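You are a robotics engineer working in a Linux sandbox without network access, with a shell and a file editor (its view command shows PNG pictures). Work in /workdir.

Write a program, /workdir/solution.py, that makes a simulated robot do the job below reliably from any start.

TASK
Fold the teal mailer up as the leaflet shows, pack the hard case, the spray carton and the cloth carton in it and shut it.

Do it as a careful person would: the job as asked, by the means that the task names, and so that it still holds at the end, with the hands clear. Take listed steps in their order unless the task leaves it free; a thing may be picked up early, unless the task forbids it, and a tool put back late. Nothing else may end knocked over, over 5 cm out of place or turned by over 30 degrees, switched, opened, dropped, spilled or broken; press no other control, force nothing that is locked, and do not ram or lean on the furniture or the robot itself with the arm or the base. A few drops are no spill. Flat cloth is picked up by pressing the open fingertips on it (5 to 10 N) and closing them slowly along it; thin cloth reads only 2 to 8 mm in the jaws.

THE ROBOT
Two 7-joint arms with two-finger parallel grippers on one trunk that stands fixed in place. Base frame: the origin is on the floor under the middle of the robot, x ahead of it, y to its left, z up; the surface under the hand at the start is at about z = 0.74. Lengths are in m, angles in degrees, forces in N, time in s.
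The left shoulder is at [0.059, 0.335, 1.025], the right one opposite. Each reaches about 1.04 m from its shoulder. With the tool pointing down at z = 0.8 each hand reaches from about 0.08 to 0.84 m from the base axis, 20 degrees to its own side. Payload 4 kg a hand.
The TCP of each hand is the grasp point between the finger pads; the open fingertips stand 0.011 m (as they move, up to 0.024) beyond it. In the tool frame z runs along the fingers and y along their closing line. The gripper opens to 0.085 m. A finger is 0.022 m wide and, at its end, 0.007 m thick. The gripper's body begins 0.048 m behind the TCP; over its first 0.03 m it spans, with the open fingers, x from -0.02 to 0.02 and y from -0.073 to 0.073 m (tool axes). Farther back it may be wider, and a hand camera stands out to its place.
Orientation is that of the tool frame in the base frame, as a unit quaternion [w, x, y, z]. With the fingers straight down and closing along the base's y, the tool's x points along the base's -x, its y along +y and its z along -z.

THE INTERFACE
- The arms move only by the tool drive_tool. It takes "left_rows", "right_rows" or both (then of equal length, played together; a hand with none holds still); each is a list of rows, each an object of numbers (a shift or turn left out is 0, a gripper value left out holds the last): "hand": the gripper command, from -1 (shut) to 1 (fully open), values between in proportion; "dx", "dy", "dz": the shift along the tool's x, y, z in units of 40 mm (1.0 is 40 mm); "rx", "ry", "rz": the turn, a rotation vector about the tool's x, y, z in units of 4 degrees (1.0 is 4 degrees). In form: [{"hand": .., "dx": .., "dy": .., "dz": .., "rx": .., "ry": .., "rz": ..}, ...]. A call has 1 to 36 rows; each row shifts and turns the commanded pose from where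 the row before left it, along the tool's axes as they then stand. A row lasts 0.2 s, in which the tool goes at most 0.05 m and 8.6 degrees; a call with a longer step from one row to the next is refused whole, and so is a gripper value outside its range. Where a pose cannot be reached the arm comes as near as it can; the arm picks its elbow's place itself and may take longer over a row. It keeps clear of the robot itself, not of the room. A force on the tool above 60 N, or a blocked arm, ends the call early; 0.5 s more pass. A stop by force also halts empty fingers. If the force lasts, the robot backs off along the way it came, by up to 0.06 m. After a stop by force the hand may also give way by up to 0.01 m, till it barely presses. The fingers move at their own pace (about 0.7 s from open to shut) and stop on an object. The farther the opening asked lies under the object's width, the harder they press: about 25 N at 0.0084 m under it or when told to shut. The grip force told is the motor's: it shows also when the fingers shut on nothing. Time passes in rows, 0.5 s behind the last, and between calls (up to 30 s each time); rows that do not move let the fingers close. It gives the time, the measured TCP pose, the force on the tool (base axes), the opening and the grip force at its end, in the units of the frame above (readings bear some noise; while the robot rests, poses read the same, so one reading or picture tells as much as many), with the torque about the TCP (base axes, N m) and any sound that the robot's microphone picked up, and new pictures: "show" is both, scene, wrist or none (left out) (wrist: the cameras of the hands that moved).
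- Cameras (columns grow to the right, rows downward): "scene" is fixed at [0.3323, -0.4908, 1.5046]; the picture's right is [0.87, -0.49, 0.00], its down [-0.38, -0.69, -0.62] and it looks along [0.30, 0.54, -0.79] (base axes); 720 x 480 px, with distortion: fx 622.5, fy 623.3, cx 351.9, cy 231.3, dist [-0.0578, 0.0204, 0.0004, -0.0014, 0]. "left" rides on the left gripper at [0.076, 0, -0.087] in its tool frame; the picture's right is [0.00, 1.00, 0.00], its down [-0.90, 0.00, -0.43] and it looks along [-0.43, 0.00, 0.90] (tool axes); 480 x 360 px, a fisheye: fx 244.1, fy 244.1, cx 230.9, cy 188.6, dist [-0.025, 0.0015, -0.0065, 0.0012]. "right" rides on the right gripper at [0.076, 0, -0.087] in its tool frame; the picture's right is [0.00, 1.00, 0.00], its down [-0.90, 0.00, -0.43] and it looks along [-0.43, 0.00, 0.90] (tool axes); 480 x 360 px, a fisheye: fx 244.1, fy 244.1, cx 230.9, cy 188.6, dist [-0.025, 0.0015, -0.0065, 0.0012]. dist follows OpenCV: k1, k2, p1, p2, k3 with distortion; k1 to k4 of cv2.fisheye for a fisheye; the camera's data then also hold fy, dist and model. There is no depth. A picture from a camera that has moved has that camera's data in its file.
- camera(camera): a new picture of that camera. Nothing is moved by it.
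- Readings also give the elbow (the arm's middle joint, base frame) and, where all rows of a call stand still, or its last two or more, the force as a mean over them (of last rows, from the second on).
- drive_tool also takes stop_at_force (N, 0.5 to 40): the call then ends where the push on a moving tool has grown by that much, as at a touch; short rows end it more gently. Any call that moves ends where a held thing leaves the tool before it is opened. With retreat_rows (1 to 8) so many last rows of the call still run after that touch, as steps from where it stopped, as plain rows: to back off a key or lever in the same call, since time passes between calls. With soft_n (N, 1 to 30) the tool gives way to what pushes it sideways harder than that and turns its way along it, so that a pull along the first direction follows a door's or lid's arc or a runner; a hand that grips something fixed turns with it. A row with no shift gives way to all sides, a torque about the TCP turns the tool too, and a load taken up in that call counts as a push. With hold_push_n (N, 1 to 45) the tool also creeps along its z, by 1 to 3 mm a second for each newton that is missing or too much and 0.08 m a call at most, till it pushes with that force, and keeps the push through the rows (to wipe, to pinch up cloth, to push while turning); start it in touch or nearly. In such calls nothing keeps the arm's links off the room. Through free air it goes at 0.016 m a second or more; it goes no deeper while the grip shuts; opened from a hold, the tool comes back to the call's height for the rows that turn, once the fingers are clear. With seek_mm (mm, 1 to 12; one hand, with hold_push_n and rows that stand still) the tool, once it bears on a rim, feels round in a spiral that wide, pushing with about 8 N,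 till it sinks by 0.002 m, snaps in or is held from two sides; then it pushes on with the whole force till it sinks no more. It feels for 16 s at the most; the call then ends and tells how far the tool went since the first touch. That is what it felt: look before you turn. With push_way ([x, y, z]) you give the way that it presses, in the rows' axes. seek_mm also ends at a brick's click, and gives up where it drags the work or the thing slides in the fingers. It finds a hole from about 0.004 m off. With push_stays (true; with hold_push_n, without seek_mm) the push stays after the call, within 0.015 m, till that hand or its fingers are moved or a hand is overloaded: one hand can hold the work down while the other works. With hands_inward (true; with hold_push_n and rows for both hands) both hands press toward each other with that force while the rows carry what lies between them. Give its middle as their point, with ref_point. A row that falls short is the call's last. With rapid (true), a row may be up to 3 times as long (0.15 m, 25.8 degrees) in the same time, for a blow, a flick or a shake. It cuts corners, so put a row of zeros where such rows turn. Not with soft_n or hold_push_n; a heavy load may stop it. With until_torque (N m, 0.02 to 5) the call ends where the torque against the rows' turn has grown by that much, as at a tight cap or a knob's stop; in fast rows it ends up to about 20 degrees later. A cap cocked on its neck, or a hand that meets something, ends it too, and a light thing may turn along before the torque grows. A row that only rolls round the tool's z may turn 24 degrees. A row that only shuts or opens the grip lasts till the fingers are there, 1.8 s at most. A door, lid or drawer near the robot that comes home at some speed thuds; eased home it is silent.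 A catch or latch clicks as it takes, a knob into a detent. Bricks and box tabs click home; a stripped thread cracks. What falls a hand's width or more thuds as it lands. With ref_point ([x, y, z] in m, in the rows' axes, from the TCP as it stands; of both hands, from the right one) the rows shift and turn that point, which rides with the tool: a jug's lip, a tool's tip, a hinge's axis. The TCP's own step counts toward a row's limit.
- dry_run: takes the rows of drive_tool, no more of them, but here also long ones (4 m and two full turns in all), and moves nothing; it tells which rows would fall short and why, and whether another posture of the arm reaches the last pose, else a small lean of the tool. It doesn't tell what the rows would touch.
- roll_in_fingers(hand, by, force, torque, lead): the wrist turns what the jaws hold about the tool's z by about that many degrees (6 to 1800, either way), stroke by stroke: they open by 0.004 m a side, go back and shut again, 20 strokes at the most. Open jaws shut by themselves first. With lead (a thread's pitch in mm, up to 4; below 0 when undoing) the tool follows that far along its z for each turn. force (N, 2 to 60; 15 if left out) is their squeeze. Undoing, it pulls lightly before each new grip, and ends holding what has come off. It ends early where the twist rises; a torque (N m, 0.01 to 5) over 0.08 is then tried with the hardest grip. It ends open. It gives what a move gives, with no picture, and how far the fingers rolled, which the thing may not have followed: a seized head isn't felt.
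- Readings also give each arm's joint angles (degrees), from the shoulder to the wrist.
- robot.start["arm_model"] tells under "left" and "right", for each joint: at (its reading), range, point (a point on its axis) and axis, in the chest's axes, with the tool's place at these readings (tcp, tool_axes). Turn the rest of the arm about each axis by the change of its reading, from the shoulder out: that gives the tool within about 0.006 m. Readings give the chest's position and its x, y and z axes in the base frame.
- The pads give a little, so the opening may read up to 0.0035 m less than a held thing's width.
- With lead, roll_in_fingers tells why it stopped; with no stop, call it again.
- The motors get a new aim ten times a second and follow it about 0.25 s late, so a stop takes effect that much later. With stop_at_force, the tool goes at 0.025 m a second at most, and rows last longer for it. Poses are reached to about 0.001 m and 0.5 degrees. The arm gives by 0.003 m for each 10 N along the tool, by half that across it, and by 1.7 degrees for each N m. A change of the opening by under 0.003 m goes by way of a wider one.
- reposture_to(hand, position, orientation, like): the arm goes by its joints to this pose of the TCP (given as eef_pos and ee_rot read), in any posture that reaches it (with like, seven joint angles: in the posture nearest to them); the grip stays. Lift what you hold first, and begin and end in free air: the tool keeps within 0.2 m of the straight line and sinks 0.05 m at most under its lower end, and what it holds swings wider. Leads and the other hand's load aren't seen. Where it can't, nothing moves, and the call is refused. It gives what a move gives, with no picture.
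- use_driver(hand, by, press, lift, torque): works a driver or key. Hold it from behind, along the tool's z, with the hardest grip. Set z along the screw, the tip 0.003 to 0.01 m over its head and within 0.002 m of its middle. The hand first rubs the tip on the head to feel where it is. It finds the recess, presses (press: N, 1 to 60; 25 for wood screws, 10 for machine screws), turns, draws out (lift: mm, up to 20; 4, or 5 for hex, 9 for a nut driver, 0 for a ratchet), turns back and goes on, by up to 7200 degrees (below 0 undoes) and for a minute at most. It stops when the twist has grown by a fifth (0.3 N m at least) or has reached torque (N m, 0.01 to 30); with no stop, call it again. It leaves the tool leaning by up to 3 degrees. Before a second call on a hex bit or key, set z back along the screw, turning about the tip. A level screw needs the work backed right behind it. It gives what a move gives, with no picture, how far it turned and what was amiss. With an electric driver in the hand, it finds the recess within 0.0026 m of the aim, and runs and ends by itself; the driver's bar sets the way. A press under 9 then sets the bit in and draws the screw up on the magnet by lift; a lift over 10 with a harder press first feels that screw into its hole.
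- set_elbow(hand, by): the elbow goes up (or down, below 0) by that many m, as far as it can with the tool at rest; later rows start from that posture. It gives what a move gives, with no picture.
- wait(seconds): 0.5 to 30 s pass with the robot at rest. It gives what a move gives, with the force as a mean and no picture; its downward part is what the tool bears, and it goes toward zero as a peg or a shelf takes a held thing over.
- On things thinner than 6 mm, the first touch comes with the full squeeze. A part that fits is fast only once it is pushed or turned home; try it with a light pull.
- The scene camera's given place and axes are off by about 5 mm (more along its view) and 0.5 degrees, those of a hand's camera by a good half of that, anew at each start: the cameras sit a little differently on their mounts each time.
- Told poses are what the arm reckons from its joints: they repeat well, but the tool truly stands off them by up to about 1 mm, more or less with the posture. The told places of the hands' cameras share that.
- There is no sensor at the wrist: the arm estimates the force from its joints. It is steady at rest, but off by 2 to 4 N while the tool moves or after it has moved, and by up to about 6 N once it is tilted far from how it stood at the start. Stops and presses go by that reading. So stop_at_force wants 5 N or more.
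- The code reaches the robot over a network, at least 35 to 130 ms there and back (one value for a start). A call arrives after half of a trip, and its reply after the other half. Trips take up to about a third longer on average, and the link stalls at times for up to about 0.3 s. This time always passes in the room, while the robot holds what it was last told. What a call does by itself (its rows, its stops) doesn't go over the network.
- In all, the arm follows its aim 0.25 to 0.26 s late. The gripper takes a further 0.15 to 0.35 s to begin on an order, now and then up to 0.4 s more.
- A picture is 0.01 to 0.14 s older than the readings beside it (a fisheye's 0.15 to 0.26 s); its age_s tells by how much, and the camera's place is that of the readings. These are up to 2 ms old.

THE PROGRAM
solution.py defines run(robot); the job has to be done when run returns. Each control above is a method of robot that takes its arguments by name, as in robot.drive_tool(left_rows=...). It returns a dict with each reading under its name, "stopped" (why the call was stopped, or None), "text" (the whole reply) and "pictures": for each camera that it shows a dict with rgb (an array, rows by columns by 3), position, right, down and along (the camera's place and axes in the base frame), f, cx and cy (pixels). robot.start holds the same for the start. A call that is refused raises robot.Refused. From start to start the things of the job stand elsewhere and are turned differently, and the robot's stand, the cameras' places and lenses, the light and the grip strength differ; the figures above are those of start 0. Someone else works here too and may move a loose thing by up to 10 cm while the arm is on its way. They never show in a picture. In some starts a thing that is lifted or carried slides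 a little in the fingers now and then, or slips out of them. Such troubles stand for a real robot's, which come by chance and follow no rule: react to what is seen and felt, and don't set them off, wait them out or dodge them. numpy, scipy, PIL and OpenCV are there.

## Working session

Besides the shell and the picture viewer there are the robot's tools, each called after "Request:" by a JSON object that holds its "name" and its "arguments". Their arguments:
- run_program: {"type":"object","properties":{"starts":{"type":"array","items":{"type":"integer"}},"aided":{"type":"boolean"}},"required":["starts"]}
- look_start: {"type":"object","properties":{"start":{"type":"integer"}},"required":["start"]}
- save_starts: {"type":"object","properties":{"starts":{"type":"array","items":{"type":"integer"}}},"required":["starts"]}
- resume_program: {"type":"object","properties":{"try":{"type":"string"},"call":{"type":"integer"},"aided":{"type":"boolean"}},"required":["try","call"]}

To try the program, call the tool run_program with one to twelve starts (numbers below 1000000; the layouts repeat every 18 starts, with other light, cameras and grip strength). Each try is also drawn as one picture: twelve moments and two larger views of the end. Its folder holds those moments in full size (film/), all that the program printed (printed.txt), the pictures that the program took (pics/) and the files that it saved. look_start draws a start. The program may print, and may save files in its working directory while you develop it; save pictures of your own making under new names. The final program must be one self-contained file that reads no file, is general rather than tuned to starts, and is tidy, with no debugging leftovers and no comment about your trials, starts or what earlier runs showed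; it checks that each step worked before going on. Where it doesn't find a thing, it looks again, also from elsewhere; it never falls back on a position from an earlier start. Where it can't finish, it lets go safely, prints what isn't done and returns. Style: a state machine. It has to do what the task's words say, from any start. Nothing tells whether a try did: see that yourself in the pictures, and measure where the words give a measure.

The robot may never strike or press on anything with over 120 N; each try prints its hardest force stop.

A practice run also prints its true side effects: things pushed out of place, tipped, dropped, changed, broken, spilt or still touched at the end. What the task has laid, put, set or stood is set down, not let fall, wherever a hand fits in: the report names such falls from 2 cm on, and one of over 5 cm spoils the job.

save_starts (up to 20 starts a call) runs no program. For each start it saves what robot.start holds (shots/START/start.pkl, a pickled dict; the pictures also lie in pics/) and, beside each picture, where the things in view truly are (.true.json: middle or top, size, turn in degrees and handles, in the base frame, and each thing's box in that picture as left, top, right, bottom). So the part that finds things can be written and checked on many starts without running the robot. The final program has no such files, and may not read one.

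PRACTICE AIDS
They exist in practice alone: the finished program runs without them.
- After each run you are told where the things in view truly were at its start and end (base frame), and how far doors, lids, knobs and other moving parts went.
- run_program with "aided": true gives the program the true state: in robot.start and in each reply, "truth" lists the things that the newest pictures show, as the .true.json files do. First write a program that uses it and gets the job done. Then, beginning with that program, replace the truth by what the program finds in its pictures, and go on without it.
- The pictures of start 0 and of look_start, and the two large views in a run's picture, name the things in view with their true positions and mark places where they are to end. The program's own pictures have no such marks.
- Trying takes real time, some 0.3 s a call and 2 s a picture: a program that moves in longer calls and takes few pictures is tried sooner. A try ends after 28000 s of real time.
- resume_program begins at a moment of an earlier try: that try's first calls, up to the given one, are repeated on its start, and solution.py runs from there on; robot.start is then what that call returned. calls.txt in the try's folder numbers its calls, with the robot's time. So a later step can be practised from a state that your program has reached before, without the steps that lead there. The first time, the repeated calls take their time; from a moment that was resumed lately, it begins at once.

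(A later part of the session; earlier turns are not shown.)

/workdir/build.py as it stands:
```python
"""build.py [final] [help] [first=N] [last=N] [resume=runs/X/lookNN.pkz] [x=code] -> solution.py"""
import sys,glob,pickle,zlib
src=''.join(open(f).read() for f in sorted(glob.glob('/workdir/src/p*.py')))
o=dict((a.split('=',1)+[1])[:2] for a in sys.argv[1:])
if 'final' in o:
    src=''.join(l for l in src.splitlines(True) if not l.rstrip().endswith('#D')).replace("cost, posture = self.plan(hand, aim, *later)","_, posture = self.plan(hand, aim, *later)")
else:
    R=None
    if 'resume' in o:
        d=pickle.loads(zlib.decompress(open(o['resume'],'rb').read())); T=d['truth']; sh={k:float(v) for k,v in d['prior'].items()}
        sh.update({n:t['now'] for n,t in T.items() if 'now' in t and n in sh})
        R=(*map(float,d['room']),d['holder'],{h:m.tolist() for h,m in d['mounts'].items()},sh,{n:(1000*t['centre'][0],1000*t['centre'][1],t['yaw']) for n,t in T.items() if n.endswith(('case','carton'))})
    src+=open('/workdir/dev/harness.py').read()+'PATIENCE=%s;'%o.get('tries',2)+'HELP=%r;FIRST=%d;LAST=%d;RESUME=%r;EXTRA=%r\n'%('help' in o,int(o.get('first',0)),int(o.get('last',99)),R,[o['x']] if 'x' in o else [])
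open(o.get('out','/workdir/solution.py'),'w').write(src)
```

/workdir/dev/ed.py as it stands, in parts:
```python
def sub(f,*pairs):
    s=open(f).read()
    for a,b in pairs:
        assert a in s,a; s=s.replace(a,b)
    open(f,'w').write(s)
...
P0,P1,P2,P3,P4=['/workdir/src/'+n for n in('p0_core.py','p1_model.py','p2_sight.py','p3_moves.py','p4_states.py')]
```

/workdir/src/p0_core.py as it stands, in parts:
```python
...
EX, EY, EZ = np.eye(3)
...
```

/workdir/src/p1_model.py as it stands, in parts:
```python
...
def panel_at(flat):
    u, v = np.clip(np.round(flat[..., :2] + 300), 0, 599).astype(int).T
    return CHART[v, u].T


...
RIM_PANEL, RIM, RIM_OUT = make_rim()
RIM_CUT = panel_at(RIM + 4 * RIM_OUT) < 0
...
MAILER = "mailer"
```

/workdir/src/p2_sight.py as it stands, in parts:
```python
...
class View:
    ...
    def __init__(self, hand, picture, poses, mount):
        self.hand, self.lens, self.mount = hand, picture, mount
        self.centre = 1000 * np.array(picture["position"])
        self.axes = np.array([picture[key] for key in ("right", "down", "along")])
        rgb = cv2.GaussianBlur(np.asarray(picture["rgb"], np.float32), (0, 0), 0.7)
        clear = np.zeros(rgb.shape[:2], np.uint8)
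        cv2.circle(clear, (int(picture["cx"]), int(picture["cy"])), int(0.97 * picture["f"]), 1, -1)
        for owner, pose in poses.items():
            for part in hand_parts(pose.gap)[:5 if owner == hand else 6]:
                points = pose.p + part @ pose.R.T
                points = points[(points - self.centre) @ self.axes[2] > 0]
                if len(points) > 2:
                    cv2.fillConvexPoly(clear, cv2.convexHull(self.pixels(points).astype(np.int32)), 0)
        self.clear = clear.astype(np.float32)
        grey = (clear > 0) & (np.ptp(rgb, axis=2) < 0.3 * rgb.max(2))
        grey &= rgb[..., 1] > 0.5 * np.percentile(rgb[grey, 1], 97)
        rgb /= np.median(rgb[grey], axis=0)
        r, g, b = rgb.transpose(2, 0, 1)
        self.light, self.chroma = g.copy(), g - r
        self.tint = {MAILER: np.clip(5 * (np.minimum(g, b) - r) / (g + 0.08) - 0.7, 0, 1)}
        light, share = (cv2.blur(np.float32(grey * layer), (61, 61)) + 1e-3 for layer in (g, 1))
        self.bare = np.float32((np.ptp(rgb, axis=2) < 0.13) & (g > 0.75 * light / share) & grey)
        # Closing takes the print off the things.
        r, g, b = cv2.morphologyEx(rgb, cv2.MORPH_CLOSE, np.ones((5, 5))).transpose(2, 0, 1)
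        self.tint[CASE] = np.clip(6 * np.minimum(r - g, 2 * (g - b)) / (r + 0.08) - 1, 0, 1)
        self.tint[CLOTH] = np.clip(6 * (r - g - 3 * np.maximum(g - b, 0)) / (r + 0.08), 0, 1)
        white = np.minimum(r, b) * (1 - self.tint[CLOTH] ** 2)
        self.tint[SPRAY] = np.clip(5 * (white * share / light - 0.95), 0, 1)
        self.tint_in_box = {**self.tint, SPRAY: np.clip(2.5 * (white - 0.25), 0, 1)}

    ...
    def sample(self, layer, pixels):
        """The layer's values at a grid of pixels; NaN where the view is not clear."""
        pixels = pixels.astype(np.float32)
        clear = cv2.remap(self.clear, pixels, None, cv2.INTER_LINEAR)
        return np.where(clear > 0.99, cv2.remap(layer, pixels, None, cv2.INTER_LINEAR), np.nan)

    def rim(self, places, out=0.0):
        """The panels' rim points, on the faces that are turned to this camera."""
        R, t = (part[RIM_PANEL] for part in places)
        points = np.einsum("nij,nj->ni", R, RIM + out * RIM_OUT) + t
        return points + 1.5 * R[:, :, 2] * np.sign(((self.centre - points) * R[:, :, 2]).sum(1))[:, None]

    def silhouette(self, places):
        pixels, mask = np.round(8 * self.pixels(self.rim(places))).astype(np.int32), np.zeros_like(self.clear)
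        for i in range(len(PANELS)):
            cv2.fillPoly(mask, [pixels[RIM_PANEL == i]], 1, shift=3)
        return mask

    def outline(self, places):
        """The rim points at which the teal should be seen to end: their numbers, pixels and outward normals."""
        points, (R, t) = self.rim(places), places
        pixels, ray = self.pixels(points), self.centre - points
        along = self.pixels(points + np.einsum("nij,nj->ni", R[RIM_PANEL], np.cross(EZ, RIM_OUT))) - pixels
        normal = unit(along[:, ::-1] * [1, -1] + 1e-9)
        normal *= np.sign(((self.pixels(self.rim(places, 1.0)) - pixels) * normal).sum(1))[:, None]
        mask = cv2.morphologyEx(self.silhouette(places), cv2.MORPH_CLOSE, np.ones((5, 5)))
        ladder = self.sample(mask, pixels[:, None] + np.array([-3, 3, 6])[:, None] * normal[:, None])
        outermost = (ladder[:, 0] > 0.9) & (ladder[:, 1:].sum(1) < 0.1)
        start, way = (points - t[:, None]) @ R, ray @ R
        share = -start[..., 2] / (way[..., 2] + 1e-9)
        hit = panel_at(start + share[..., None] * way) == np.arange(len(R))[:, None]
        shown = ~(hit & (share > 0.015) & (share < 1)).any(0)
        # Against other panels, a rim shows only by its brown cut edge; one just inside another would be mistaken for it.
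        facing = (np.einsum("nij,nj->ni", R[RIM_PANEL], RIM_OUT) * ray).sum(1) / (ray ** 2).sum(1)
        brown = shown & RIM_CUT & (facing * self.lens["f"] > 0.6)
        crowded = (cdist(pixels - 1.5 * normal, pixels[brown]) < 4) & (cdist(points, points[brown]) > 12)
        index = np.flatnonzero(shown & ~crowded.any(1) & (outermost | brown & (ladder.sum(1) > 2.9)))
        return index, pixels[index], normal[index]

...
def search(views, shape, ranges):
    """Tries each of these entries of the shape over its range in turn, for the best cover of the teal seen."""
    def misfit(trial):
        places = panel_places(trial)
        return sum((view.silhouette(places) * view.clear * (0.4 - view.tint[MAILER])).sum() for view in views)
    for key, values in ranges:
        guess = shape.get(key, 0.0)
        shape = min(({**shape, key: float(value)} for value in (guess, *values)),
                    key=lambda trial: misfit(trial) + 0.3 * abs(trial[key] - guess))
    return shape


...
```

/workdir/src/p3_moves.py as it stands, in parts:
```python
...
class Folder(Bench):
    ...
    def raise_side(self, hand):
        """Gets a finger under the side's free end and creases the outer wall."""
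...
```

Request:
{"name": "run_program", "arguments": {"starts": [6,1,9,3], "aided": true}}

```text
start 6: the program ran to its end; ended at 608 s after 227 calls; force stops 0; side effects: mo box front is still touched; picture: runs/057_start6/film.png
truly, at the start (base frame, m): teal mailer middle [0.55, -0.012, 0.741], turned -74.0 degrees; hard case middle [0.498, 0.383, 0.757], turned 43.0 degrees; teal mailer inside top [0.554, -0.01, 0.743], turned -74.0 degrees; spray carton middle [0.504, -0.275, 0.751], turned 76.0 degrees; cloth carton middle [0.727, -0.183, 0.749], turned -158.0 degrees; teal mailer left inner wall middle [0.492, 0.184, 0.741], turned to 0.0 degrees (shut 90.0, open 0.0); teal mailer left wall top middle [0.502, 0.151, 0.741], turned to 0.0 degrees (shut 90.0, open 0.0); teal mailer left back ear middle [0.598, 0.133, 0.741], turned to 0.0 degrees (shut 90.0, open 0.0); teal mailer left outer wall middle [0.512, 0.118, 0.741], turned to -0.0 degrees (shut 90.0, open 0.0); teal mailer left lid wing middle [0.685, 0.148, 0.741], turned to 0.0 degrees (shut 90.0, open 0.0); teal mailer right front ear middle [0.502, -0.156, 0.741], turned to -0.0 degrees (shut 90.0, open 0.0); teal mailer right wall top middle [0.598, -0.175, 0.741], turned to 0.0 degrees (shut 90.0, open 0.0); teal mailer right outer wall middle [0.588, -0.141, 0.741], turned to -0.0 degrees (shut 90.0, open 0.0); teal mailer right inner wall middle [0.608, -0.207, 0.741], turned to 0.0 degrees (shut 90.0, open 0.0); teal mailer front wall middle [0.466, -0.036, 0.741], turned to 0.0 degrees (shut 90.0, open 0.0); teal mailer left front ear middle [0.431, 0.084, 0.741], turned to -0.0 degrees (shut 90.0, open 0.0)
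truly, at the end (base frame, m): teal mailer middle [0.476, -0.016, 0.742], turned -90.0 degrees; hard case middle [0.498, 0.383, 0.757], turned 43.0 degrees; teal mailer inside top [0.48, -0.016, 0.743], turned -90.0 degrees; spray carton middle [0.46, -0.347, 0.751], turned 90.0 degrees; cloth carton middle [0.727, -0.183, 0.749], turned -158.0 degrees; teal mailer front wall middle [0.419, -0.016, 0.773], turned to 88.9 degrees (shut 90.0, open 0.0); teal mailer left wall top middle [0.477, 0.084, 0.805], turned to 89.5 degrees (shut 90.0, open 0.0); teal mailer left inner wall middle [0.477, 0.08, 0.774], turned to 89.8 degrees (shut 90.0, open 0.0); teal mailer left outer wall middle [0.477, 0.088, 0.773], turned to 89.6 degrees (shut 90.0, open 0.0); teal mailer left lid wing middle [0.512, 0.076, 0.86], turned to 90.7 degrees (shut 90.0, open 0.0); teal mailer back wall middle [0.533, -0.016, 0.773], turned to 89.8 degrees (shut 90.0, open 0.0); teal mailer lid middle [0.535, -0.016, 0.859], turned to -1.4 degrees (shut 90.0, open 0.0); teal mailer right front ear middle [0.444, -0.116, 0.772], turned to 89.5 degrees (shut 90.0, open 0.0); teal mailer right inner wall middle [0.476, -0.112, 0.774], turned to 90.2 degrees (shut 90.0, open 0.0); teal mailer right wall top middle [0.476, -0.116, 0.805], turned to 89.1 degrees (shut 90.0, open 0.0); teal mailer right outer wall middle [0.476, -0.12, 0.773], turned to 89.6 degrees (shut 90.0, open 0.0)
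truly, parts that move: teal mailer left inner wall turns from 90 (shut) to 0 (open) degrees: 0 at the start, 0 to 99.1 on the way, 89.8 at the end; teal mailer left wall top turns from 90 (shut) to 0 (open) degrees: 0 at the start, -0.7 to 97.7 on the way, 89.5 at the end; teal mailer left back ear turns from 90 (shut) to 0 (open) degrees: 0 at the start, -77.7 to 156.7 on the way, 89.5 at the end; teal mailer left outer wall turns from 90 (shut) to 0 (open) degrees: -0 at the start, -1.3 to 90.4 on the way, 89.6 at the end; teal mailer left lid wing turns from 90 (shut) to 0 (open) degrees: 0 at the start, 0 to 157.3 on the way, 90.7 at the end; teal mailer right front ear turns from 90 (shut) to 0 (open) degrees: -0 at the start, -1.8 to 152.7 on the way, 89.5 at the end; teal mailer right wall top turns from 90 (shut) to 0 (open) degrees: 0 at the start, 0 to 99.1 on the way, 89.1 at the end; teal mailer right outer wall turns from 90 (shut) to 0 (open) degrees: -0 at the start, -0 to 90.4 on the way, 89.6 at the end
== t0 finding the things
survey q0.99 E398.5 M39
== t6 laying the blank straight
  spray carton s0.76 [ 503.5 -273.    76. ] err [-0.5  2.   0. ] 
hover q0.82 [-0.8  0.6  0.1]
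look2 t42 q0.98 x476 y37 yaw-90 | err x-1.7
== t42 creasing the back wall
  tipped FW-3 x471 tilt17
  held L e[0,1,13] g0.0 FW1 L8 BW12 x474 tilt0
  back free L e[0,2,13] g0.0 BW40 L1
look3 t82 q0.97  | err 
== t82 raising the front wall
  pinched L e[1,2,14] g0.0 R e[1,2,1] g3.2 FW51 x477
look4 t112 q0.75 FW88 ROW2 tilt2 | err y+2.1 yaw-1.5
look5 t131 q0.96 FW49 ROW0 x489 y-52 yaw-92 tilt0 | err x-1.4
== t131 standing the back wall up
  back deep L e[0,1,13] g86.1 R e[0,5,11] g0.0 BW162 LBE-78 FW48 RBE-78
look6 t192 q0.92  | err x-2.2
== t192 folding the left ears in
look7 t210 q0.86 FW90 BW95 RBE-44 x506 y-48 yaw-90 | err 
  flap held LBE156 BW86
  flap held LFE152 LBE99 BW88
look8 t259 q0.88 LFE90 LBE93 | err LBE-23
== t259 folding the right ears in
look9 t284 q0.91 y12 | err 
  flap held RBE154 BW86
  flap held RFE152 RBE100 y14
look10 t329 q0.90 RFE90 RBE91 | err RBE-21
== t329 locking the right side
  side raised BW87
look11 t356 q0.91  | err x-1.3
  squared BW90
look12 t366 q0.87  | err x-1.7
  up RWT77 RIW12 ROW90
  down RIW58 RWT99
  squeezed L e[0,1,3] g2.7 R e[0,1,0] g14.1 RIW100 RWT80 RBE90
  pecked L e[0,1,3] g2.7 R e[0,1,12] g10.5 RIW89 RWT91 heard: click,click
  squeezed L e[0,1,3] g2.7 
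look13 t398 q0.81  | err 
== t398 locking the left side
repose right 146 True grip_front
look14 t424 q0.87 RWT89 y-67 | err 
look15 t444 q0.87  | err BW-1
look16 t455 q0.86  | err BW-1
repose left 250 True latch
  up LWT79 LIW12 LOW89
  down LIW60 LWT98
  squeezed LIW99 LWT80 LBE90
  pecked L e[1,-1,12] g9.7 LIW88 LWT92 heard: click,click
  squeezed LWT90
look17 t490 q0.81  | err y+1.4
== t490 folding the lid's left wing
repose left 177 True fold_flap
  flap held LLW156 L-4 x508 y-69
  flap free L-1 LLW92
look18 t529 q0.70  | err BW-3 L+5
== t529 folding the lid's right wing
look19 t551 q0.84 LIW90 x476 y-16 | err LOW+4 BW-3 L+4
  flap held RLW154 L-4
  flap free L-1 RLW92
look20 t582 q0.78  | err LOW+4 BW-3 L+5 x-1.6
== t582 folding the lid's right wing
  flap held RLW162
  flap free RLW97
look21 t608 q0.80  | err LOW+4 BW-3 L+5
Not done: folding the lid's right wing; folding the tuck flap; packing the hard case; making room for the cartons; packing the spray carton; packing the cloth carton; clearing the way for the lid's wings; shutting the lid

start 1: the program ran to its end; ended at 553 s after 214 calls; force stops 0; side effects: mo box front is still touched; picture: runs/057_start1/film.png
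truly, at the start (base frame, m): teal mailer middle [0.423, 0.081, 0.741], turned -90.0 degrees; hard case middle [0.364, 0.371, 0.757], turned 36.0 degrees; teal mailer inside top [0.427, 0.081, 0.743], turned -90.0 degrees; spray carton middle [0.346, -0.208, 0.751], turned -154.0 degrees; cloth carton middle [0.519, -0.213, 0.749], turned -80.0 degrees; worn wheel middle [0.528, -0.345, 0.754], turned -50.0 degrees; teal mailer left inner wall middle [0.424, 0.285, 0.741], turned to 0.0 degrees (shut 90.0, open 0.0); teal mailer left wall top middle [0.424, 0.25, 0.741], turned to 0.0 degrees (shut 90.0, open 0.0); teal mailer left outer wall middle [0.424, 0.216, 0.741], turned to -0.0 degrees (shut 90.0, open 0.0); teal mailer right inner wall middle [0.423, -0.124, 0.741], turned to 0.0 degrees (shut 90.0, open 0.0); teal mailer left back ear middle [0.51, 0.205, 0.741], turned to 0.0 degrees (shut 90.0, open 0.0); hand nut middle [0.473, -0.49, 0.878], turned -90.0 degrees; clamp flange middle [0.473, -0.49, 0.859], turned -90.0 degrees; teal mailer right wall top middle [0.423, -0.089, 0.741], turned to 0.0 degrees (shut 90.0, open 0.0); teal mailer right back ear middle [0.51, -0.045, 0.741], turned to 0.0 degrees (shut 90.0, open 0.0); new wheel middle [0.473, -0.49, 0.84], turned -90.0 degrees
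truly, at the end (base frame, m): teal mailer middle [0.507, -0.064, 0.741], turned -90.0 degrees; hard case middle [0.364, 0.371, 0.757], turned 36.0 degrees; teal mailer inside top [0.511, -0.064, 0.743], turned -90.0 degrees; spray carton middle [0.345, -0.344, 0.751], turned -90.0 degrees; cloth carton middle [0.415, -0.318, 0.749], turned 0.0 degrees; teal mailer right front ear middle [0.476, -0.165, 0.772], turned to 89.5 degrees (shut 90.0, open 0.0); teal mailer front wall middle [0.45, -0.065, 0.773], turned to 89.2 degrees (shut 90.0, open 0.0); teal mailer right wall top middle [0.508, -0.164, 0.805], turned to 80.4 degrees (shut 90.0, open 0.0); teal mailer right inner wall middle [0.508, -0.161, 0.775], turned to 98.9 degrees (shut 90.0, open 0.0); teal mailer right outer wall middle [0.508, -0.168, 0.773], turned to 89.6 degrees (shut 90.0, open 0.0); teal mailer back wall middle [0.563, -0.064, 0.773], turned to 90.1 degrees (shut 90.0, open 0.0); teal mailer right lid wing middle [0.564, -0.179, 0.86], turned to 0.0 degrees (shut 90.0, open 0.0); teal mailer lid middle [0.563, -0.064, 0.859], turned to 0.3 degrees (shut 90.0, open 0.0); teal mailer left front ear middle [0.475, 0.036, 0.772], turned to 89.5 degrees (shut 90.0, open 0.0); teal mailer left inner wall middle [0.506, 0.032, 0.774], turned to 90.9 degrees (shut 90.0, open 0.0); teal mailer left wall top middle [0.506, 0.036, 0.805], turned to 88.5 degrees (shut 90.0, open 0.0)
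truly, parts that move: teal mailer left inner wall turns from 90 (shut) to 0 (open) degrees: 0 at the start, 0 to 99.6 on the way, 90.9 at the end; teal mailer left wall top turns from 90 (shut) to 0 (open) degrees: 0 at the start, -0.7 to 99.2 on the way, 88.5 at the end; teal mailer left outer wall turns from 90 (shut) to 0 (open) degrees: -0 at the start, -1.2 to 90.4 on the way, 89.6 at the end; teal mailer right inner wall turns from 90 (shut) to 0 (open) degrees: 0 at the start, 0 to 99.5 on the way, 98.9 at the end; teal mailer left back ear turns from 90 (shut) to 0 (open) degrees: 0 at the start, -78.1 to 156.6 on the way, 89.5 at the end; teal mailer right wall top turns from 90 (shut) to 0 (open) degrees: 0 at the start, 0 to 98.1 on the way, 80.4 at the end; teal mailer right back ear turns from 90 (shut) to 0 (open) degrees: 0 at the start, -78.1 to 153.2 on the way, 89.5 at the end; teal mailer left lid wing turns from 90 (shut) to 0 (open) degrees: 0 at the start, 0 to 0 on the way, 0 at the end
r [-0.5 -1.   0. ] 
  spray carton s0.79 [ 344.5 -209.    26. ] err [-1.5 -1.   0. ] 
hover q0.85 [ 0.5  0.5 -0.1]
look3 t67 q0.97 x330 y40 yaw-88 | err x-1.8
== t67 creasing the back wall
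  tipped FW-3 x326 tilt16
  held L e[0,1,13] g0.0 FW1 L8 BW12 x329 tilt0
  back free L e[0,1,13] g0.0 BW40 L1
look4 t119 q0.96  | err x-1.4
== t119 raising the front wall
repose right 244 True raise_front
  pinched L e[1,1,14] g0.0 R e[1,1,0] g3.2 FW51
look5 t147 q0.76 FW89 ROW2 tilt2 | err 
look6 t169 q0.94 ROW0 FW49 x441 y-47 yaw-92 tilt0 | err x-1.3
== t169 standing the back wall up
  back deep L e[0,1,13] g85.5 R e[-1,5,11] g0.0 BW162 LBE-78 FW47 RBE-78
look7 t232 q0.92  | err x-1.3
== t232 folding the left ears in
repose right 143 True grip_front
look8 t250 q0.87 FW90 BW96 RBE-45 x506 yaw-90 | err 
  flap held LBE156 BW83
  flap free LBE93
  flap held LFE152 LBE99
  flap free LFE90
look9 t298 q0.87 LBE93 | err LBE-23 x-1.5
== t298 folding the right ears in
look10 t323 q0.93 BW88 y14 | err x-1.9 y-1.9
  flap held RBE151 BW86
  flap held RFE153 RBE97 BW87
look11 t369 q0.92 RFE91 RBE89 | err x-1.3 y-1.6
== t369 locking the right side
look12 t396 q0.90  | err x-1.8 y-2.4
  squared L e[0,1,3] g2.9 BW90
look13 t406 q0.89  | err x-1.7 y-3.0
  up L e[-1,2,3] g2.9 RWT76 RIW12 ROW90 x508
  down L e[-1,1,3] g2.9 RIW60 RWT98
  squeezed L e[0,2,3] g3.2 RIW100 RWT80 heard: click,click
look14 t432 q0.84  | err RIW-9 y-1.6
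== t432 locking the left side
repose right 142 True grip_front
look15 t458 q0.86 x506 y-62 | err RWT+10 RIW-9 ROW-8 x-1.6
Trouble while locking the left side: stopped in row 4 (left hand): the arm was blocked (upper arm on something outside); the commanded pose is now the measured one
  trouble R e[0,0,0] g2.9 y-60
look16 t469 q0.53 FW83 x509 | err RWT+10 ROW-8 RIW-9 FW+4 x-2.1
== t469 locking the left side
look17 t482 q0.87 FW89 x506 y-64 | err RWT+10 RIW-9 ROW-8 x-1.2
look18 t508 q0.88  | err RWT+10 RIW-9 ROW-8 BW-1 x-2.0
look19 t518 q0.87  | err RWT+10 RIW-9 ROW-8 BW-1 x-2.2
repose left 251 True latch
  up LWT78 LIW12 LOW90
  down LIW56 LWT99 LBE91
  squeezed LIW100 LWT80 LBE90
  pecked L e[-1,0,13] g10.4 LIW90 LWT90 heard: click,click
look20 t553 q0.77  | err RWT+10 RIW-9 ROW-8 x-1.5 y-1.7
Not done: locking the left side; folding the lid's left wing; folding the lid's right wing; folding the tuck flap; packing the hard case; making room for the cartons; packing the spray carton; packing the cloth carton; clearing the way for the lid's wings; shutting the lid

start 9: the program ran to its end; ended at 604 s after 224 calls; force stops 0; side effects: mo box front is still touched; picture: runs/057_start9/film.png
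truly, at the start (base frame, m): teal mailer middle [0.539, 0.206, 0.741], turned -159.0 degrees; hard case middle [0.518, 0.518, 0.757], turned 21.0 degrees; teal mailer inside top [0.541, 0.202, 0.743], turned -159.0 degrees; spray carton middle [0.483, -0.116, 0.751], turned -82.0 degrees; cloth carton middle [0.494, -0.235, 0.749], turned 20.0 degrees; teal mailer right lid wing middle [0.494, 0.002, 0.741], turned to 0.0 degrees (shut 90.0, open 0.0); hand nut middle [0.573, -0.39, 0.878], turned -90.0 degrees; clamp flange middle [0.573, -0.39, 0.859], turned -90.0 degrees; teal mailer right back ear middle [0.453, 0.08, 0.741], turned to 0.0 degrees (shut 90.0, open 0.0); teal mailer tuck flap middle [0.631, -0.034, 0.741], turned to -0.0 degrees (shut 90.0, open 0.0); teal mailer front wall middle [0.508, 0.288, 0.741], turned to 0.0 degrees (shut 90.0, open 0.0); new wheel middle [0.573, -0.39, 0.84], turned -90.0 degrees; worn wheel middle [0.628, -0.245, 0.754], turned -50.0 degrees; teal mailer left front ear middle [0.625, 0.332, 0.741], turned to -0.0 degrees (shut 90.0, open 0.0); teal mailer lid middle [0.601, 0.043, 0.741], turned to -0.0 degrees (shut 90.0, open 0.0); polishing wheel middle [0.573, -0.39, 0.812], turned -90.0 degrees
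truly, at the end (base frame, m): teal mailer middle [0.507, 0.034, 0.742], turned -90.0 degrees; hard case middle [0.518, 0.518, 0.757], turned 21.0 degrees; teal mailer inside top [0.511, 0.034, 0.743], turned -90.0 degrees; spray carton middle [0.395, -0.246, 0.751], turned -90.0 degrees; cloth carton middle [0.494, -0.264, 0.749], turned 0.0 degrees; teal mailer right front ear middle [0.475, -0.066, 0.772], turned to 89.5 degrees (shut 90.0, open 0.0); teal mailer front wall middle [0.45, 0.034, 0.773], turned to 89.3 degrees (shut 90.0, open 0.0); teal mailer right wall top middle [0.507, -0.066, 0.805], turned to 89.2 degrees (shut 90.0, open 0.0); teal mailer right inner wall middle [0.507, -0.062, 0.774], turned to 90.2 degrees (shut 90.0, open 0.0); teal mailer right outer wall middle [0.507, -0.07, 0.773], turned to 89.6 degrees (shut 90.0, open 0.0); teal mailer back wall middle [0.563, 0.034, 0.773], turned to 91.1 degrees (shut 90.0, open 0.0); teal mailer right lid wing middle [0.563, -0.081, 0.86], turned to 0.1 degrees (shut 90.0, open 0.0); teal mailer lid middle [0.563, 0.034, 0.86], turned to -1.4 degrees (shut 90.0, open 0.0); teal mailer left front ear middle [0.475, 0.134, 0.772], turned to 89.5 degrees (shut 90.0, open 0.0); teal mailer left inner wall middle [0.507, 0.13, 0.774], turned to 89.6 degrees (shut 90.0, open 0.0); teal mailer left wall top middle [0.507, 0.134, 0.805], turned to 89.8 degrees (shut 90.0, open 0.0)
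truly, parts that move: teal mailer right lid wing turns from 90 (shut) to 0 (open) degrees: 0 at the start, 0 to 0.1 on the way, 0.1 at the end; teal mailer right back ear turns from 90 (shut) to 0 (open) degrees: 0 at the start, -77 to 153 on the way, 89.5 at the end; teal mailer tuck flap turns from 90 (shut) to 0 (open) degrees: -0 at the start, -0 to 1.4 on the way, 0.7 at the end; teal mailer front wall turns from 90 (shut) to 0 (open) degrees: 0 at the start, -3.1 to 89.5 on the way, 89.3 at the end; teal mailer left front ear turns from 90 (shut) to 0 (open) degrees: -0 at the start, -0 to 152.2 on the way, 89.5 at the end; teal mailer lid turns from 90 (shut) to 0 (open) degrees: -0 at the start, -3.9 to 8.4 on the way, -1.4 at the end; teal mailer right front ear turns from 90 (shut) to 0 (open) degrees: -0 at the start, -2.5 to 153.3 on the way, 89.5 at the end; teal mailer right outer wall turns from 90 (shut) to 0 (open) degrees: -0 at the start, -0 to 90.4 on the way, 89.6 at the end
== t0 finding the things
survey q0.98 E349.5 M138
== t22 laying the blank straight
  cloth carton s0.74 [ 495.5 -236.    20. ] err [ 1.5 -1.   0. ] 
  spray carton s0.82 [ 484.5 -114.    99. ] err [1.5 2.  1. ] 
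hover q0.95 [ 1.   0.7 -0. ]
look3 t86 q0.97 x427 y138 yaw-90 | err y-1.5
== t86 creasing the back wall
  tipped FW-3 x423 tilt16
  held L e[0,1,12] g0.0 FW1 L8 BW12 x426 tilt0
  back free L e[0,1,12] g0.0 BW40 L1
look4 t138 q0.98  | err x-1.3
== t138 raising the front wall
repose right 175 False raise_front
  pinched L e[0,1,13] g0.0 R e[1,2,1] g3.2 FW52 x428 yaw-88
look5 t158 q0.57 FW89 ROW2 tilt2 | err BW+2 x+2.8
look6 t177 q0.95 ROW0 FW50 x488 y49 yaw-92 tilt0 | err 
== t177 standing the back wall up
  back deep L e[-1,1,12] g85.6 R e[-1,5,11] g0.0 BW162 LBE-77 FW48 RBE-77
look7 t251 q0.90  | err 
== t251 folding the left ears in
look8 t270 q0.92 FW89 BW96 RBE-44 x506 y52 yaw-90 | err 
  flap held LBE157 BW85
  flap held LFE152 LBE98
look9 t315 q0.89 LFE90 LBE93 | err LBE-23
== t315 folding the right ears in
look10 t340 q0.92 BW88 y113 | err 
  flap held RBE151 BW81 x509
  flap held RFE152 RBE89 BW89
look11 t390 q0.85 RFE91 RBE76 | err RBE+14
== t390 locking the right side
  side raised BW85 x507
look12 t416 q0.88 RBE88 | err RBE-12
  squared BW90
look13 t426 q0.88  | err 
  up RWT79 RIW11 ROW90 RBE90
  down RIW57 RWT99
  squeezed RIW99 RWT80
  pecked R e[0,0,13] g11.2 RIW89 RWT91 heard: click,click
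  squeezed y111
look14 t458 q0.84  | err 
== t458 locking the left side
repose right 106 True grip_front
look15 t482 q0.89 RWT89 y34 | err ROW-9 x-1.5
look16 t503 q0.88  | err ROW-9 x-2.1
look17 t512 q0.88  | err ROW-9
  up LWT77 LIW12 LOW90
  down LIW57 LWT99
  squeezed LIW100 LWT80 LBE90
  pecked L e[-1,-1,11] g10.4 LIW88 LWT92 heard: click,click
  squeezed LWT90
look18 t548 q0.82 LIW90 | err ROW-9
== t548 folding the lid's left wing
  flap held LLW159 L-4
  flap free BW91 L-1 LLW94
look19 t578 q0.79  | err ROW-9
== t578 folding the lid's left wing
  flap held LLW167
  flap free LLW100
look20 t604 q0.77  | err ROW-9 BW-1
Not done: folding the lid's left wing; folding the lid's right wing; folding the tuck flap; packing the hard case; making room for the cartons; packing the spray carton; packing the cloth carton; clearing the way for the lid's wings; shutting the lid

start 3: the program ran to its end; ended at 590 s after 219 calls; force stops 0; side effects: mo box front is still touched; picture: runs/057_start3/film.png
truly, at the start (base frame, m): teal mailer middle [0.494, 0.117, 0.741], turned -51.0 degrees; hard case middle [0.627, 0.423, 0.757], turned 153.0 degrees; teal mailer inside top [0.497, 0.12, 0.743], turned -51.0 degrees; spray carton middle [0.616, -0.168, 0.751], turned -138.0 degrees; cloth carton middle [0.487, -0.201, 0.749], turned 77.0 degrees; teal mailer right front ear middle [0.505, -0.034, 0.741], turned to -0.0 degrees (shut 90.0, open 0.0); teal mailer right inner wall middle [0.623, -0.041, 0.741], turned to 0.0 degrees (shut 90.0, open 0.0); teal mailer right wall top middle [0.601, -0.015, 0.741], turned to 0.0 degrees (shut 90.0, open 0.0); teal mailer right outer wall middle [0.579, 0.013, 0.741], turned to -0.0 degrees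 (shut 90.0, open 0.0); worn wheel middle [0.628, -0.295, 0.754], turned -50.0 degrees; hand nut middle [0.573, -0.44, 0.878], turned -90.0 degrees; teal mailer front wall middle [0.426, 0.062, 0.741], turned to 0.0 degrees (shut 90.0, open 0.0); clamp flange middle [0.573, -0.44, 0.859], turned -90.0 degrees; new wheel middle [0.573, -0.44, 0.84], turned -90.0 degrees; teal mailer right back ear middle [0.64, 0.075, 0.741], turned to 0.0 degrees (shut 90.0, open 0.0); teal mailer left back ear middle [0.482, 0.269, 0.741], turned to 0.0 degrees (shut 90.0, open 0.0)
truly, at the end (base frame, m): teal mailer middle [0.505, -0.015, 0.742], turned -90.0 degrees; hard case middle [0.627, 0.423, 0.757], turned 153.0 degrees; teal mailer inside top [0.509, -0.015, 0.743], turned -90.0 degrees; spray carton middle [0.648, -0.178, 0.751], turned -90.0 degrees; cloth carton middle [0.438, -0.269, 0.749], turned 0.0 degrees; teal mailer right front ear middle [0.474, -0.115, 0.772], turned to 89.5 degrees (shut 90.0, open 0.0); teal mailer front wall middle [0.448, -0.015, 0.773], turned to 89.3 degrees (shut 90.0, open 0.0); teal mailer right wall top middle [0.505, -0.115, 0.805], turned to 81.9 degrees (shut 90.0, open 0.0); teal mailer right inner wall middle [0.505, -0.111, 0.774], turned to 97.4 degrees (shut 90.0, open 0.0); teal mailer right outer wall middle [0.506, -0.118, 0.773], turned to 89.6 degrees (shut 90.0, open 0.0); teal mailer back wall middle [0.561, -0.015, 0.773], turned to 91.0 degrees (shut 90.0, open 0.0); teal mailer right lid wing middle [0.561, -0.13, 0.86], turned to 0.0 degrees (shut 90.0, open 0.0); teal mailer lid middle [0.561, -0.015, 0.859], turned to -1.4 degrees (shut 90.0, open 0.0); teal mailer left front ear middle [0.473, 0.085, 0.772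], turned to 89.5 degrees (shut 90.0, open 0.0); teal mailer left inner wall middle [0.505, 0.081, 0.775], turned to 98.2 degrees (shut 90.0, open 0.0); teal mailer left wall top middle [0.505, 0.085, 0.805], turned to 81.0 degrees (shut 90.0, open 0.0)
truly, parts that move: teal mailer right front ear turns from 90 (shut) to 0 (open) degrees: -0 at the start, -5.5 to 153 on the way, 89.5 at the end; teal mailer right inner wall turns from 90 (shut) to 0 (open) degrees: 0 at the start, 0 to 98.6 on the way, 97.4 at the end; teal mailer right wall top turns from 90 (shut) to 0 (open) degrees: 0 at the start, 0 to 99.2 on the way, 81.9 at the end; teal mailer right outer wall turns from 90 (shut) to 0 (open) degrees: -0 at the start, -0 to 90.4 on the way, 89.6 at the end; teal mailer front wall turns from 90 (shut) to 0 (open) degrees: 0 at the start, -3.1 to 89.8 on the way, 89.3 at the end; teal mailer right back ear turns from 90 (shut) to 0 (open) degrees: 0 at the start, -77.4 to 157.2 on the way, 89.5 at the end; teal mailer left back ear turns from 90 (shut) to 0 (open) degrees: 0 at the start, -77.4 to 154.4 on the way, 89.5 at the end; teal mailer left lid wing turns from 90 (shut) to 0 (open) degrees: 0 at the start, 0 to 168.1 on the way, 100.8 at the end
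g the blank straight
  cloth carton s0.76 [ 488.5 -201.    77. ] err [1.5 0.  0. ] 
  spray carton s0.77 [ 615.5 -168.    42. ] err [-0.5  0.   0. ] 
hover q0.79 [-2.3  1.1 -0.1]
look3 t78 q0.95 x428 y88 yaw-91 | err y+1.2
== t78 creasing the back wall
  tipped FW-3 x424 tilt17
  held L e[0,2,13] g0.0 FW1 L8 BW12 x428 tilt0
  back free L e[0,2,13] g0.0 BW40 L1
look4 t124 q0.93  | err x+1.4 y+1.5
== t124 raising the front wall
repose right 179 True raise_front
  pinched L e[0,2,14] g0.0 R e[1,2,0] g3.2 FW52 x431 yaw-89
look5 t153 q0.56 FW89 RFE-2 ROW3 tilt3 | err x+4.3 y+2.8
look6 t174 q0.92 ROW0 FW50 x489 y-2 yaw-92 tilt0 | err y+2.2
== t174 standing the back wall up
  back deep L e[0,0,13] g86.0 R e[0,4,12] g0.0 BW162 LBE-77 FW47 RBE-77
look7 t244 q0.94  | err y+2.5
== t244 folding the left ears in
look8 t262 q0.79 FW89 BW96 RBE-44 x505 y3 yaw-90 | err x+1.3
  flap held LBE154 BW85 y0
  flap held LFE151 LBE97 BW87 x507
look9 t311 q0.89 LFE89 LBE91 | err LBE-21 y+2.5
== t311 folding the right ears in
look10 t335 q0.93 x505 y62 | err x+1.9
  flap held RBE157 BW85 x507
  flap held RFE152 RBE104 BW88
look11 t386 q0.91 RFE90 RBE93 | err x+1.7 y+1.7
== t386 locking the right side
  side raised L e[0,1,3] g2.7 
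look12 t407 q0.90  | err y+1.4
  squared L e[0,0,3] g3.2 
look13 t417 q0.90  | err y+1.7
repose right 128 True latch
  up L e[0,1,3] g2.7 RWT79 RIW12 ROW90
  down L e[0,1,2] g2.7 R e[2,0,2] g32.5 RIW57 RWT99
  squeezed L e[0,0,2] g2.7 RIW99 RWT81 RBE90 heard: click,click
look14 t446 q0.85 x505 | err RIW-8 x+1.7 y+1.5
== t446 locking the left side
look15 t473 q0.89 y-16 | err RWT+8 RIW-8 RBE+4 x+1.5 y+2.5
look16 t494 q0.87  | err RWT+8 RIW-8 RBE+4 y+2.4
look17 t504 q0.87  | err RWT+8 RIW-8 RBE+4 y+2.3
repose left 162 True latch
  up LWT78 LIW12 LOW90 x507
  down LIW59 LWT98 LBE90
  squeezed LIW99 LWT81 y-14 heard: click,click
look18 t530 q0.73 x505 | err RWT+8 RIW-8 RBE+4 LIW-8 x+1.7
== t530 folding the lid's left wing
repose left 182 True fold_flap
  flap held LLW158 L-4 x507 y-16
  flap free BW91 L-1 LLW94 x505
look19 t564 q0.70  | err RWT+8 RIW-7 RBE+4 BW-2 LIW-8 x+1.9 y+1.7
== t564 folding the lid's left wing
  flap held LLW168
  flap free LLW101
look20 t590 q0.73  | err RWT+8 RIW-7 RBE+4 BW-2 LIW-8 y+3.0
Not done: folding the lid's left wing; folding the lid's right wing; folding the tuck flap; packing the hard case; making room for the cartons; packing the spray carton; packing the cloth carton; clearing the way for the lid's wings; shutting the lid
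```

```bash
cd /workdir && cat dev/lk.py dev/ev.py && python3 dev/lk.py runs/057_start6/look08.pkz runs/057_start6/look20.pkz runs/057_start9/look14.pkz runs/057_start9/look19.pkz
```

```text
"""helpers for the lookNN.pkz dumps; main: lk.py files... -> /tmp/m.png (green truth, red fit)"""
import sys,pickle,zlib,glob; sys.path[:0]=['/workdir','/workdir/dev']
from solution import *
class RB: pass
def load(f):
    d=pickle.loads(zlib.decompress(open(f,'rb').read())); rb=RB(); rb.start=r=d['reply']; a=Arms(rb)
    d['views']=[View(h,r['pictures'][h],a.aim,d['mounts'][h]) for h in HANDS if h in r['pictures']]
    T=d['truth']; t=dict(d['prior']); t.update({n:v['now'] for n,v in T.items() if 'now' in v and n in PANELS}); m=T.get('teal mailer')
    if m: t.update(x=1000*m['centre'][0],y=1000*m['centre'][1],yaw=t['yaw']+wrap(m['yaw']-t['yaw'],180))
    if 'ranges' in d: d.update(sought={n:(r[0],r[-1]+5) for n,r in d['ranges']},lost=False)
    d['t']=t; return d
def draw(v,shapes,z=2,edges=None):
    P=[v.pixels(v.rim(panel_places(s))) for s in shapes]; c=P[0].mean(0); x0,y0=np.clip(c-[160,120],0,[160,120]).astype(int)
    im=cv2.resize(np.ascontiguousarray(v.lens['rgb'][y0:y0+240,x0:x0+320]),None,fx=z,fy=z,interpolation=cv2.INTER_CUBIC)
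    im=(255*(im/255.)**.7).astype(np.uint8); Z=lambda p:np.round(((p-[x0,y0]+.5)*z-.5)*8).astype(np.int32)
    for p,col in zip(P,((255,255,0),(255,0,0))):
        for q in Z(p): cv2.circle(im,tuple(q.tolist()),4,col,-1,cv2.LINE_AA,3)
    if edges:
        pl=panel_places(edges); i,n,f=v.edges(pl,3); p=v.pixels(v.rim(pl)[i])
        for a,b in zip(p,f): cv2.circle(im,tuple(Z(a).tolist()),14,(255,255,255) if np.linalg.norm(a-b)<1.2 else (255,0,255),1,cv2.LINE_AA,3)
    return im
def sheet(ims,cols=2):
    ims=ims+[0*ims[0]]*(-len(ims)%cols); cv2.imwrite('/tmp/m.png',np.vstack([np.hstack(ims[i:i+cols]) for i in range(0,len(ims),cols)])[...,::-1])
if __name__=='__main__':
    ims=[]
    for f in sys.argv[1:]:
        d=load(f); s,q=find_shape(d['views'],d['prior'],d['sought'],d['lost'])
        ims+=[draw(v,[d['t'],s],edges=s) for v in d['views']]
    sheet(ims)
"""ev.py dirs/files... : re-runs find_shape on dumps, prints errors"""
from lk import *
from multiprocessing import Pool
import time
cv2.setNumThreads(1)
def one(f):
    d=load(f)
    if 'sought' not in d: return None
    t0=time.process_time(); s,q=find_shape(d['views'],d['prior'],d['sought'],d['lost'])
    e={k:s[k]-d['t'][k] for k in s if k in POSE and 'teal mailer' in d['fresh'] or k in d['fresh'] and k in ('back wall','front wall','lid','tuck flap',*d['sought'])}
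    return f,q,e,time.process_time()-t0
if __name__=='__main__':
    F=[f for a in sys.argv[1:] if '/' in a for f in (sorted(glob.glob(a+'/look*.pkz')) or [a]) if f.endswith('pkz')]
    R=[r for r in Pool(2).map(one,F) if r]; k=float(([a for a in sys.argv[1:] if '/' not in a]+[1])[0])
    for f,q,e,t in R:
        o=' '.join('%s%+.1f'%(SHORT(n) if n in PANELS else n,v) for n,v in e.items() if abs(v)>k*{'x':2,'y':2,'yaw':1.2,'back wall':1.5,'lid':3}.get(n,4))
        if o or q<.6: print(f[5:-4].replace('_start','s').replace('/look','.'),'q%.2f'%q,o)
    print('n',len(R),'q',np.percentile([r[1] for r in R],[0,10,50]).round(2),'cpu %.1f'%np.mean([r[3] for r in R]),*['%s %+.1f±%.1f'%(n,np.mean(v),np.std(v)) for n in (*POSE,'back wall','front wall','lid') for v in [[r[2][n] for r in R if n in r[2]]]])
```

View /tmp/m.png

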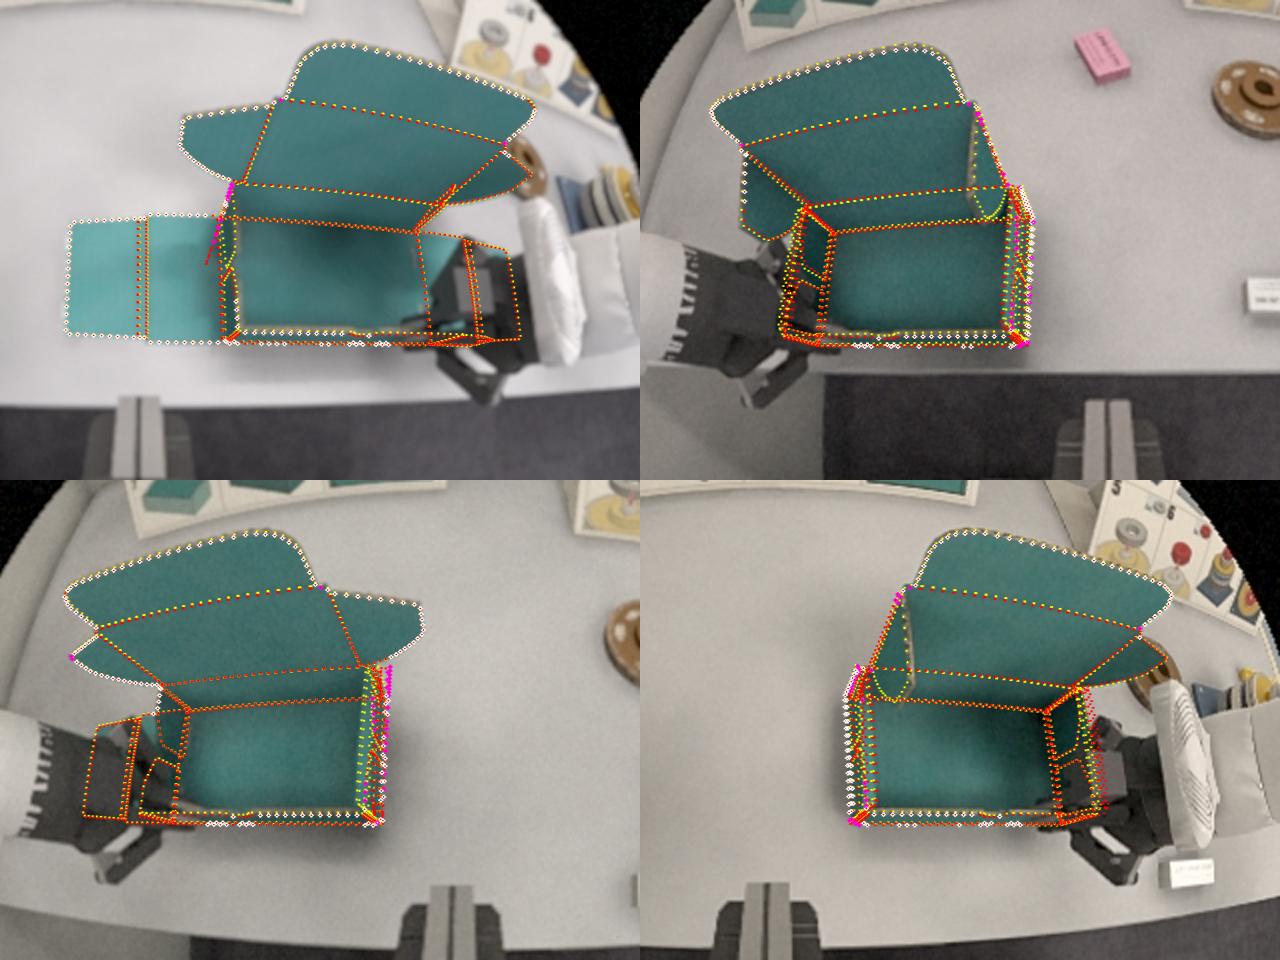

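```bash
cd /workdir && cat dev/ed.py
cat > /tmp/e.py <<'E'
import sys; sys.path.insert(0,'/workdir/dev')
from ed import *
sub(P2,'''        self.tint = {MAILER: np.clip(5 * (np.minimum(g, b) - r) / (g + 0.08) - 0.7, 0, 1)}
''','''        teal = (np.minimum(g, b) - r) / (g + 0.08)
        self.tint = {MAILER: np.clip(5 * teal - 0.7, 0, 1)}
        self.streaks = np.clip(4 * cv2.morphologyEx(teal, cv2.MORPH_BLACKHAT, np.ones((7, 7))) - 0.2, 0, 1)
''')
sub(P2,'''    def outline(self, places):
''','''    def sightlines(self, places):
        """Which rim points no panel hides, and at which of them the card's brown cut edge shows."""
        points, (R, t) = self.rim(places), places
        ray = self.centre - points
        start, way = (points - t[:, None]) @ R, ray @ R
        share = -start[..., 2] / (way[..., 2] + 1e-9)
        hit = panel_at(start + share[..., None] * way) == np.arange(len(R))[:, None]
        shown = ~(hit & (share > 0.015) & (share < 1)).any(0)
        facing = (np.einsum("nij,nj->ni", R[RIM_PANEL], RIM_OUT) * ray).sum(1) / (ray ** 2).sum(1)
        return shown, shown & RIM_CUT & (facing * self.lens["f"] > 0.6)

    def likeness(self, places):
        """How well the panels cover the teal seen, and their cut edges the streaks in it."""
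        cut = self.pixels(self.rim(places, face=0.0))[None]
        return ((self.silhouette(places) * self.clear * (self.tint[MAILER] - 0.4)).sum()
                + 8 * np.nansum(self.sample(self.streaks, cut) * self.sightlines(places)[1]))

    def outline(self, places):
''')
sub(P2,'''        points, (R, t) = self.rim(places), places
        pixels, ray = self.pixels(points), self.centre - points
        along = self.pixels(points + np.einsum("nij,nj->ni", R[RIM_PANEL], np.cross(EZ, RIM_OUT))) - pixels
''','''        points, (shown, brown) = self.rim(places), self.sightlines(places)
        pixels = self.pixels(points)
        along = self.pixels(points + np.einsum("nij,nj->ni", places[0][RIM_PANEL], np.cross(EZ, RIM_OUT))) - pixels
''')
sub(P2,'''        start, way = (points - t[:, None]) @ R, ray @ R
        share = -start[..., 2] / (way[..., 2] + 1e-9)
        hit = panel_at(start + share[..., None] * way) == np.arange(len(R))[:, None]
        shown = ~(hit & (share > 0.015) & (share < 1)).any(0)
        # Against other panels, a rim shows only by its brown cut edge; one just inside another would be mistaken for it.
        facing = (np.einsum("nij,nj->ni", R[RIM_PANEL], RIM_OUT) * ray).sum(1) / (ray ** 2).sum(1)
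        brown = shown & RIM_CUT & (facing * self.lens["f"] > 0.6)
''','''        # Against other panels, a rim shows only by its cut edge; one just inside another would be mistaken for it.
''')
sub(P2,'def rim(self, places, out=0.0):','def rim(self, places, out=0.0, face=1.5):')
sub(P2,'return points + 1.5 * R[:, :, 2]','return points + face * R[:, :, 2]')
sub(P2,'''for the best cover of the teal seen."""''','''for the best likeness."""''')
sub(P2,'''return sum((view.silhouette(places) * view.clear * (0.4 - view.tint[MAILER])).sum() for view in views)''','''return -sum(view.likeness(places) for view in views)''')
sub('/workdir/dev/ev.py',"or k in d['fresh'] and k in ('back wall','front wall','lid','tuck flap',*d['sought'])}","or k in d['fresh'] and k in ('back wall','front wall','lid','tuck flap') or k in d['sought']}")
E
python3 /tmp/e.py && python3 build.py help && OMP_NUM_THREADS=1 python3 dev/ev.py runs/057_start{1,3,6,9} 1.5
```

```text
def sub(f,*pairs):
    s=open(f).read()
    for a,b in pairs:
        assert a in s,a; s=s.replace(a,b)
    open(f,'w').write(s)
def cut(f,a,b,new):
    s=open(f).read(); i=s.index(a); j=s.index(b,i) if b else len(s); open(f,'w').write(s[:i]+new+s[j:])
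P0,P1,P2,P3,P4=['/workdir/src/'+n for n in('p0_core.py','p1_model.py','p2_sight.py','p3_moves.py','p4_states.py')]Traceback (most recent call last):
  File "/tmp/e.py", line 3, in <module>
    sub(P2,'''        self.tint = {MAILER: np.clip(5 * (np.minimum(g, b) - r) / (g + 0.08) - 0.7, 0, 1)}
    ~~~^^^^^^^^^^^^^^^^^^^^^^^^^^^^^^^^^^^^^^^^^^^^^^^^^^^^^^^^^^^^^^^^^^^^^^^^^^^^^^^^^^^^^^^^^^^^^^^^^
    ''','''        teal = (np.minimum(g, b) - r) / (g + 0.08)
    ^^^^^^^^^^^^^^^^^^^^^^^^^^^^^^^^^^^^^^^^^^^^^^^^^^^^^^^^^
            self.tint = {MAILER: np.clip(5 * teal - 0.7, 0, 1)}
            ^^^^^^^^^^^^^^^^^^^^^^^^^^^^^^^^^^^^^^^^^^^^^^^^^^^
            self.streaks = np.clip(4 * cv2.morphologyEx(teal, cv2.MORPH_BLACKHAT, np.ones((7, 7))) - 0.2, 0, 1)
            ^^^^^^^^^^^^^^^^^^^^^^^^^^^^^^^^^^^^^^^^^^^^^^^^^^^^^^^^^^^^^^^^^^^^^^^^^^^^^^^^^^^^^^^^^^^^^^^^^^^
    ''')
    ^^^^
  File "/workdir/dev/ed.py", line 3, in sub
    for a,b in pairs:
        ^^^
ValueError: too many values to unpack (expected 2)
```

```bash
cd /workdir && python3 - <<'E'
s=open('dev/ed.py').read()
s=s.replace("    s=open(f).read()\n    for a,b in pairs:","    s=open(f).read()\n    if isinstance(pairs[0],str): pairs=zip(pairs[::2],pairs[1::2])\n    for a,b in pairs:")
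open('dev/ed.py','w').write(s)
E
python3 /tmp/e.py && python3 build.py help && time OMP_NUM_THREADS=1 python3 dev/ev.py runs/057_start{1,3,6,9} 1.5
```

```text
057s1.07 q0.92 BW-62.3
057s1.12 q0.90 ROW+35.3
057s1.14 q0.84 ROW-8.3
057s1.16 q0.53 
057s1.18 q0.88 LOW+35.5
057s1.20 q0.77 LOW-9.8
057s3.05 q0.56 x+4.3
057s3.07 q0.94 BW-61.7
057s3.12 q0.90 ROW+36.6
057s3.16 q0.87 LOW+35.3
057s3.18 q0.73 LOW-9.2
057s6.06 q0.92 BW-62.6
057s6.11 q0.91 ROW+36.0
057s6.15 q0.87 LOW+35.5
057s6.18 q0.68 BW-2.7 L+5.0
057s6.19 q0.84 BW-2.5
057s6.20 q0.77 BW-2.4
057s6.21 q0.78 BW-3.1 L+4.6
057s9.05 q0.57 
057s9.07 q0.90 BW-61.6
057s9.12 q0.88 ROW+35.9
057s9.14 q0.84 ROW-8.9
057s9.16 q0.88 LOW+35.7
n 74 q [0.53 0.74 0.88] cpu 0.2 x -0.3±1.3 y +0.3±1.2 yaw +0.0±0.4 back wall -4.4±14.7 front wall -0.7±1.1 lid +1.7±1.0
real	0m9.301s
user	0m16.391s
sys	0m0.356s
```

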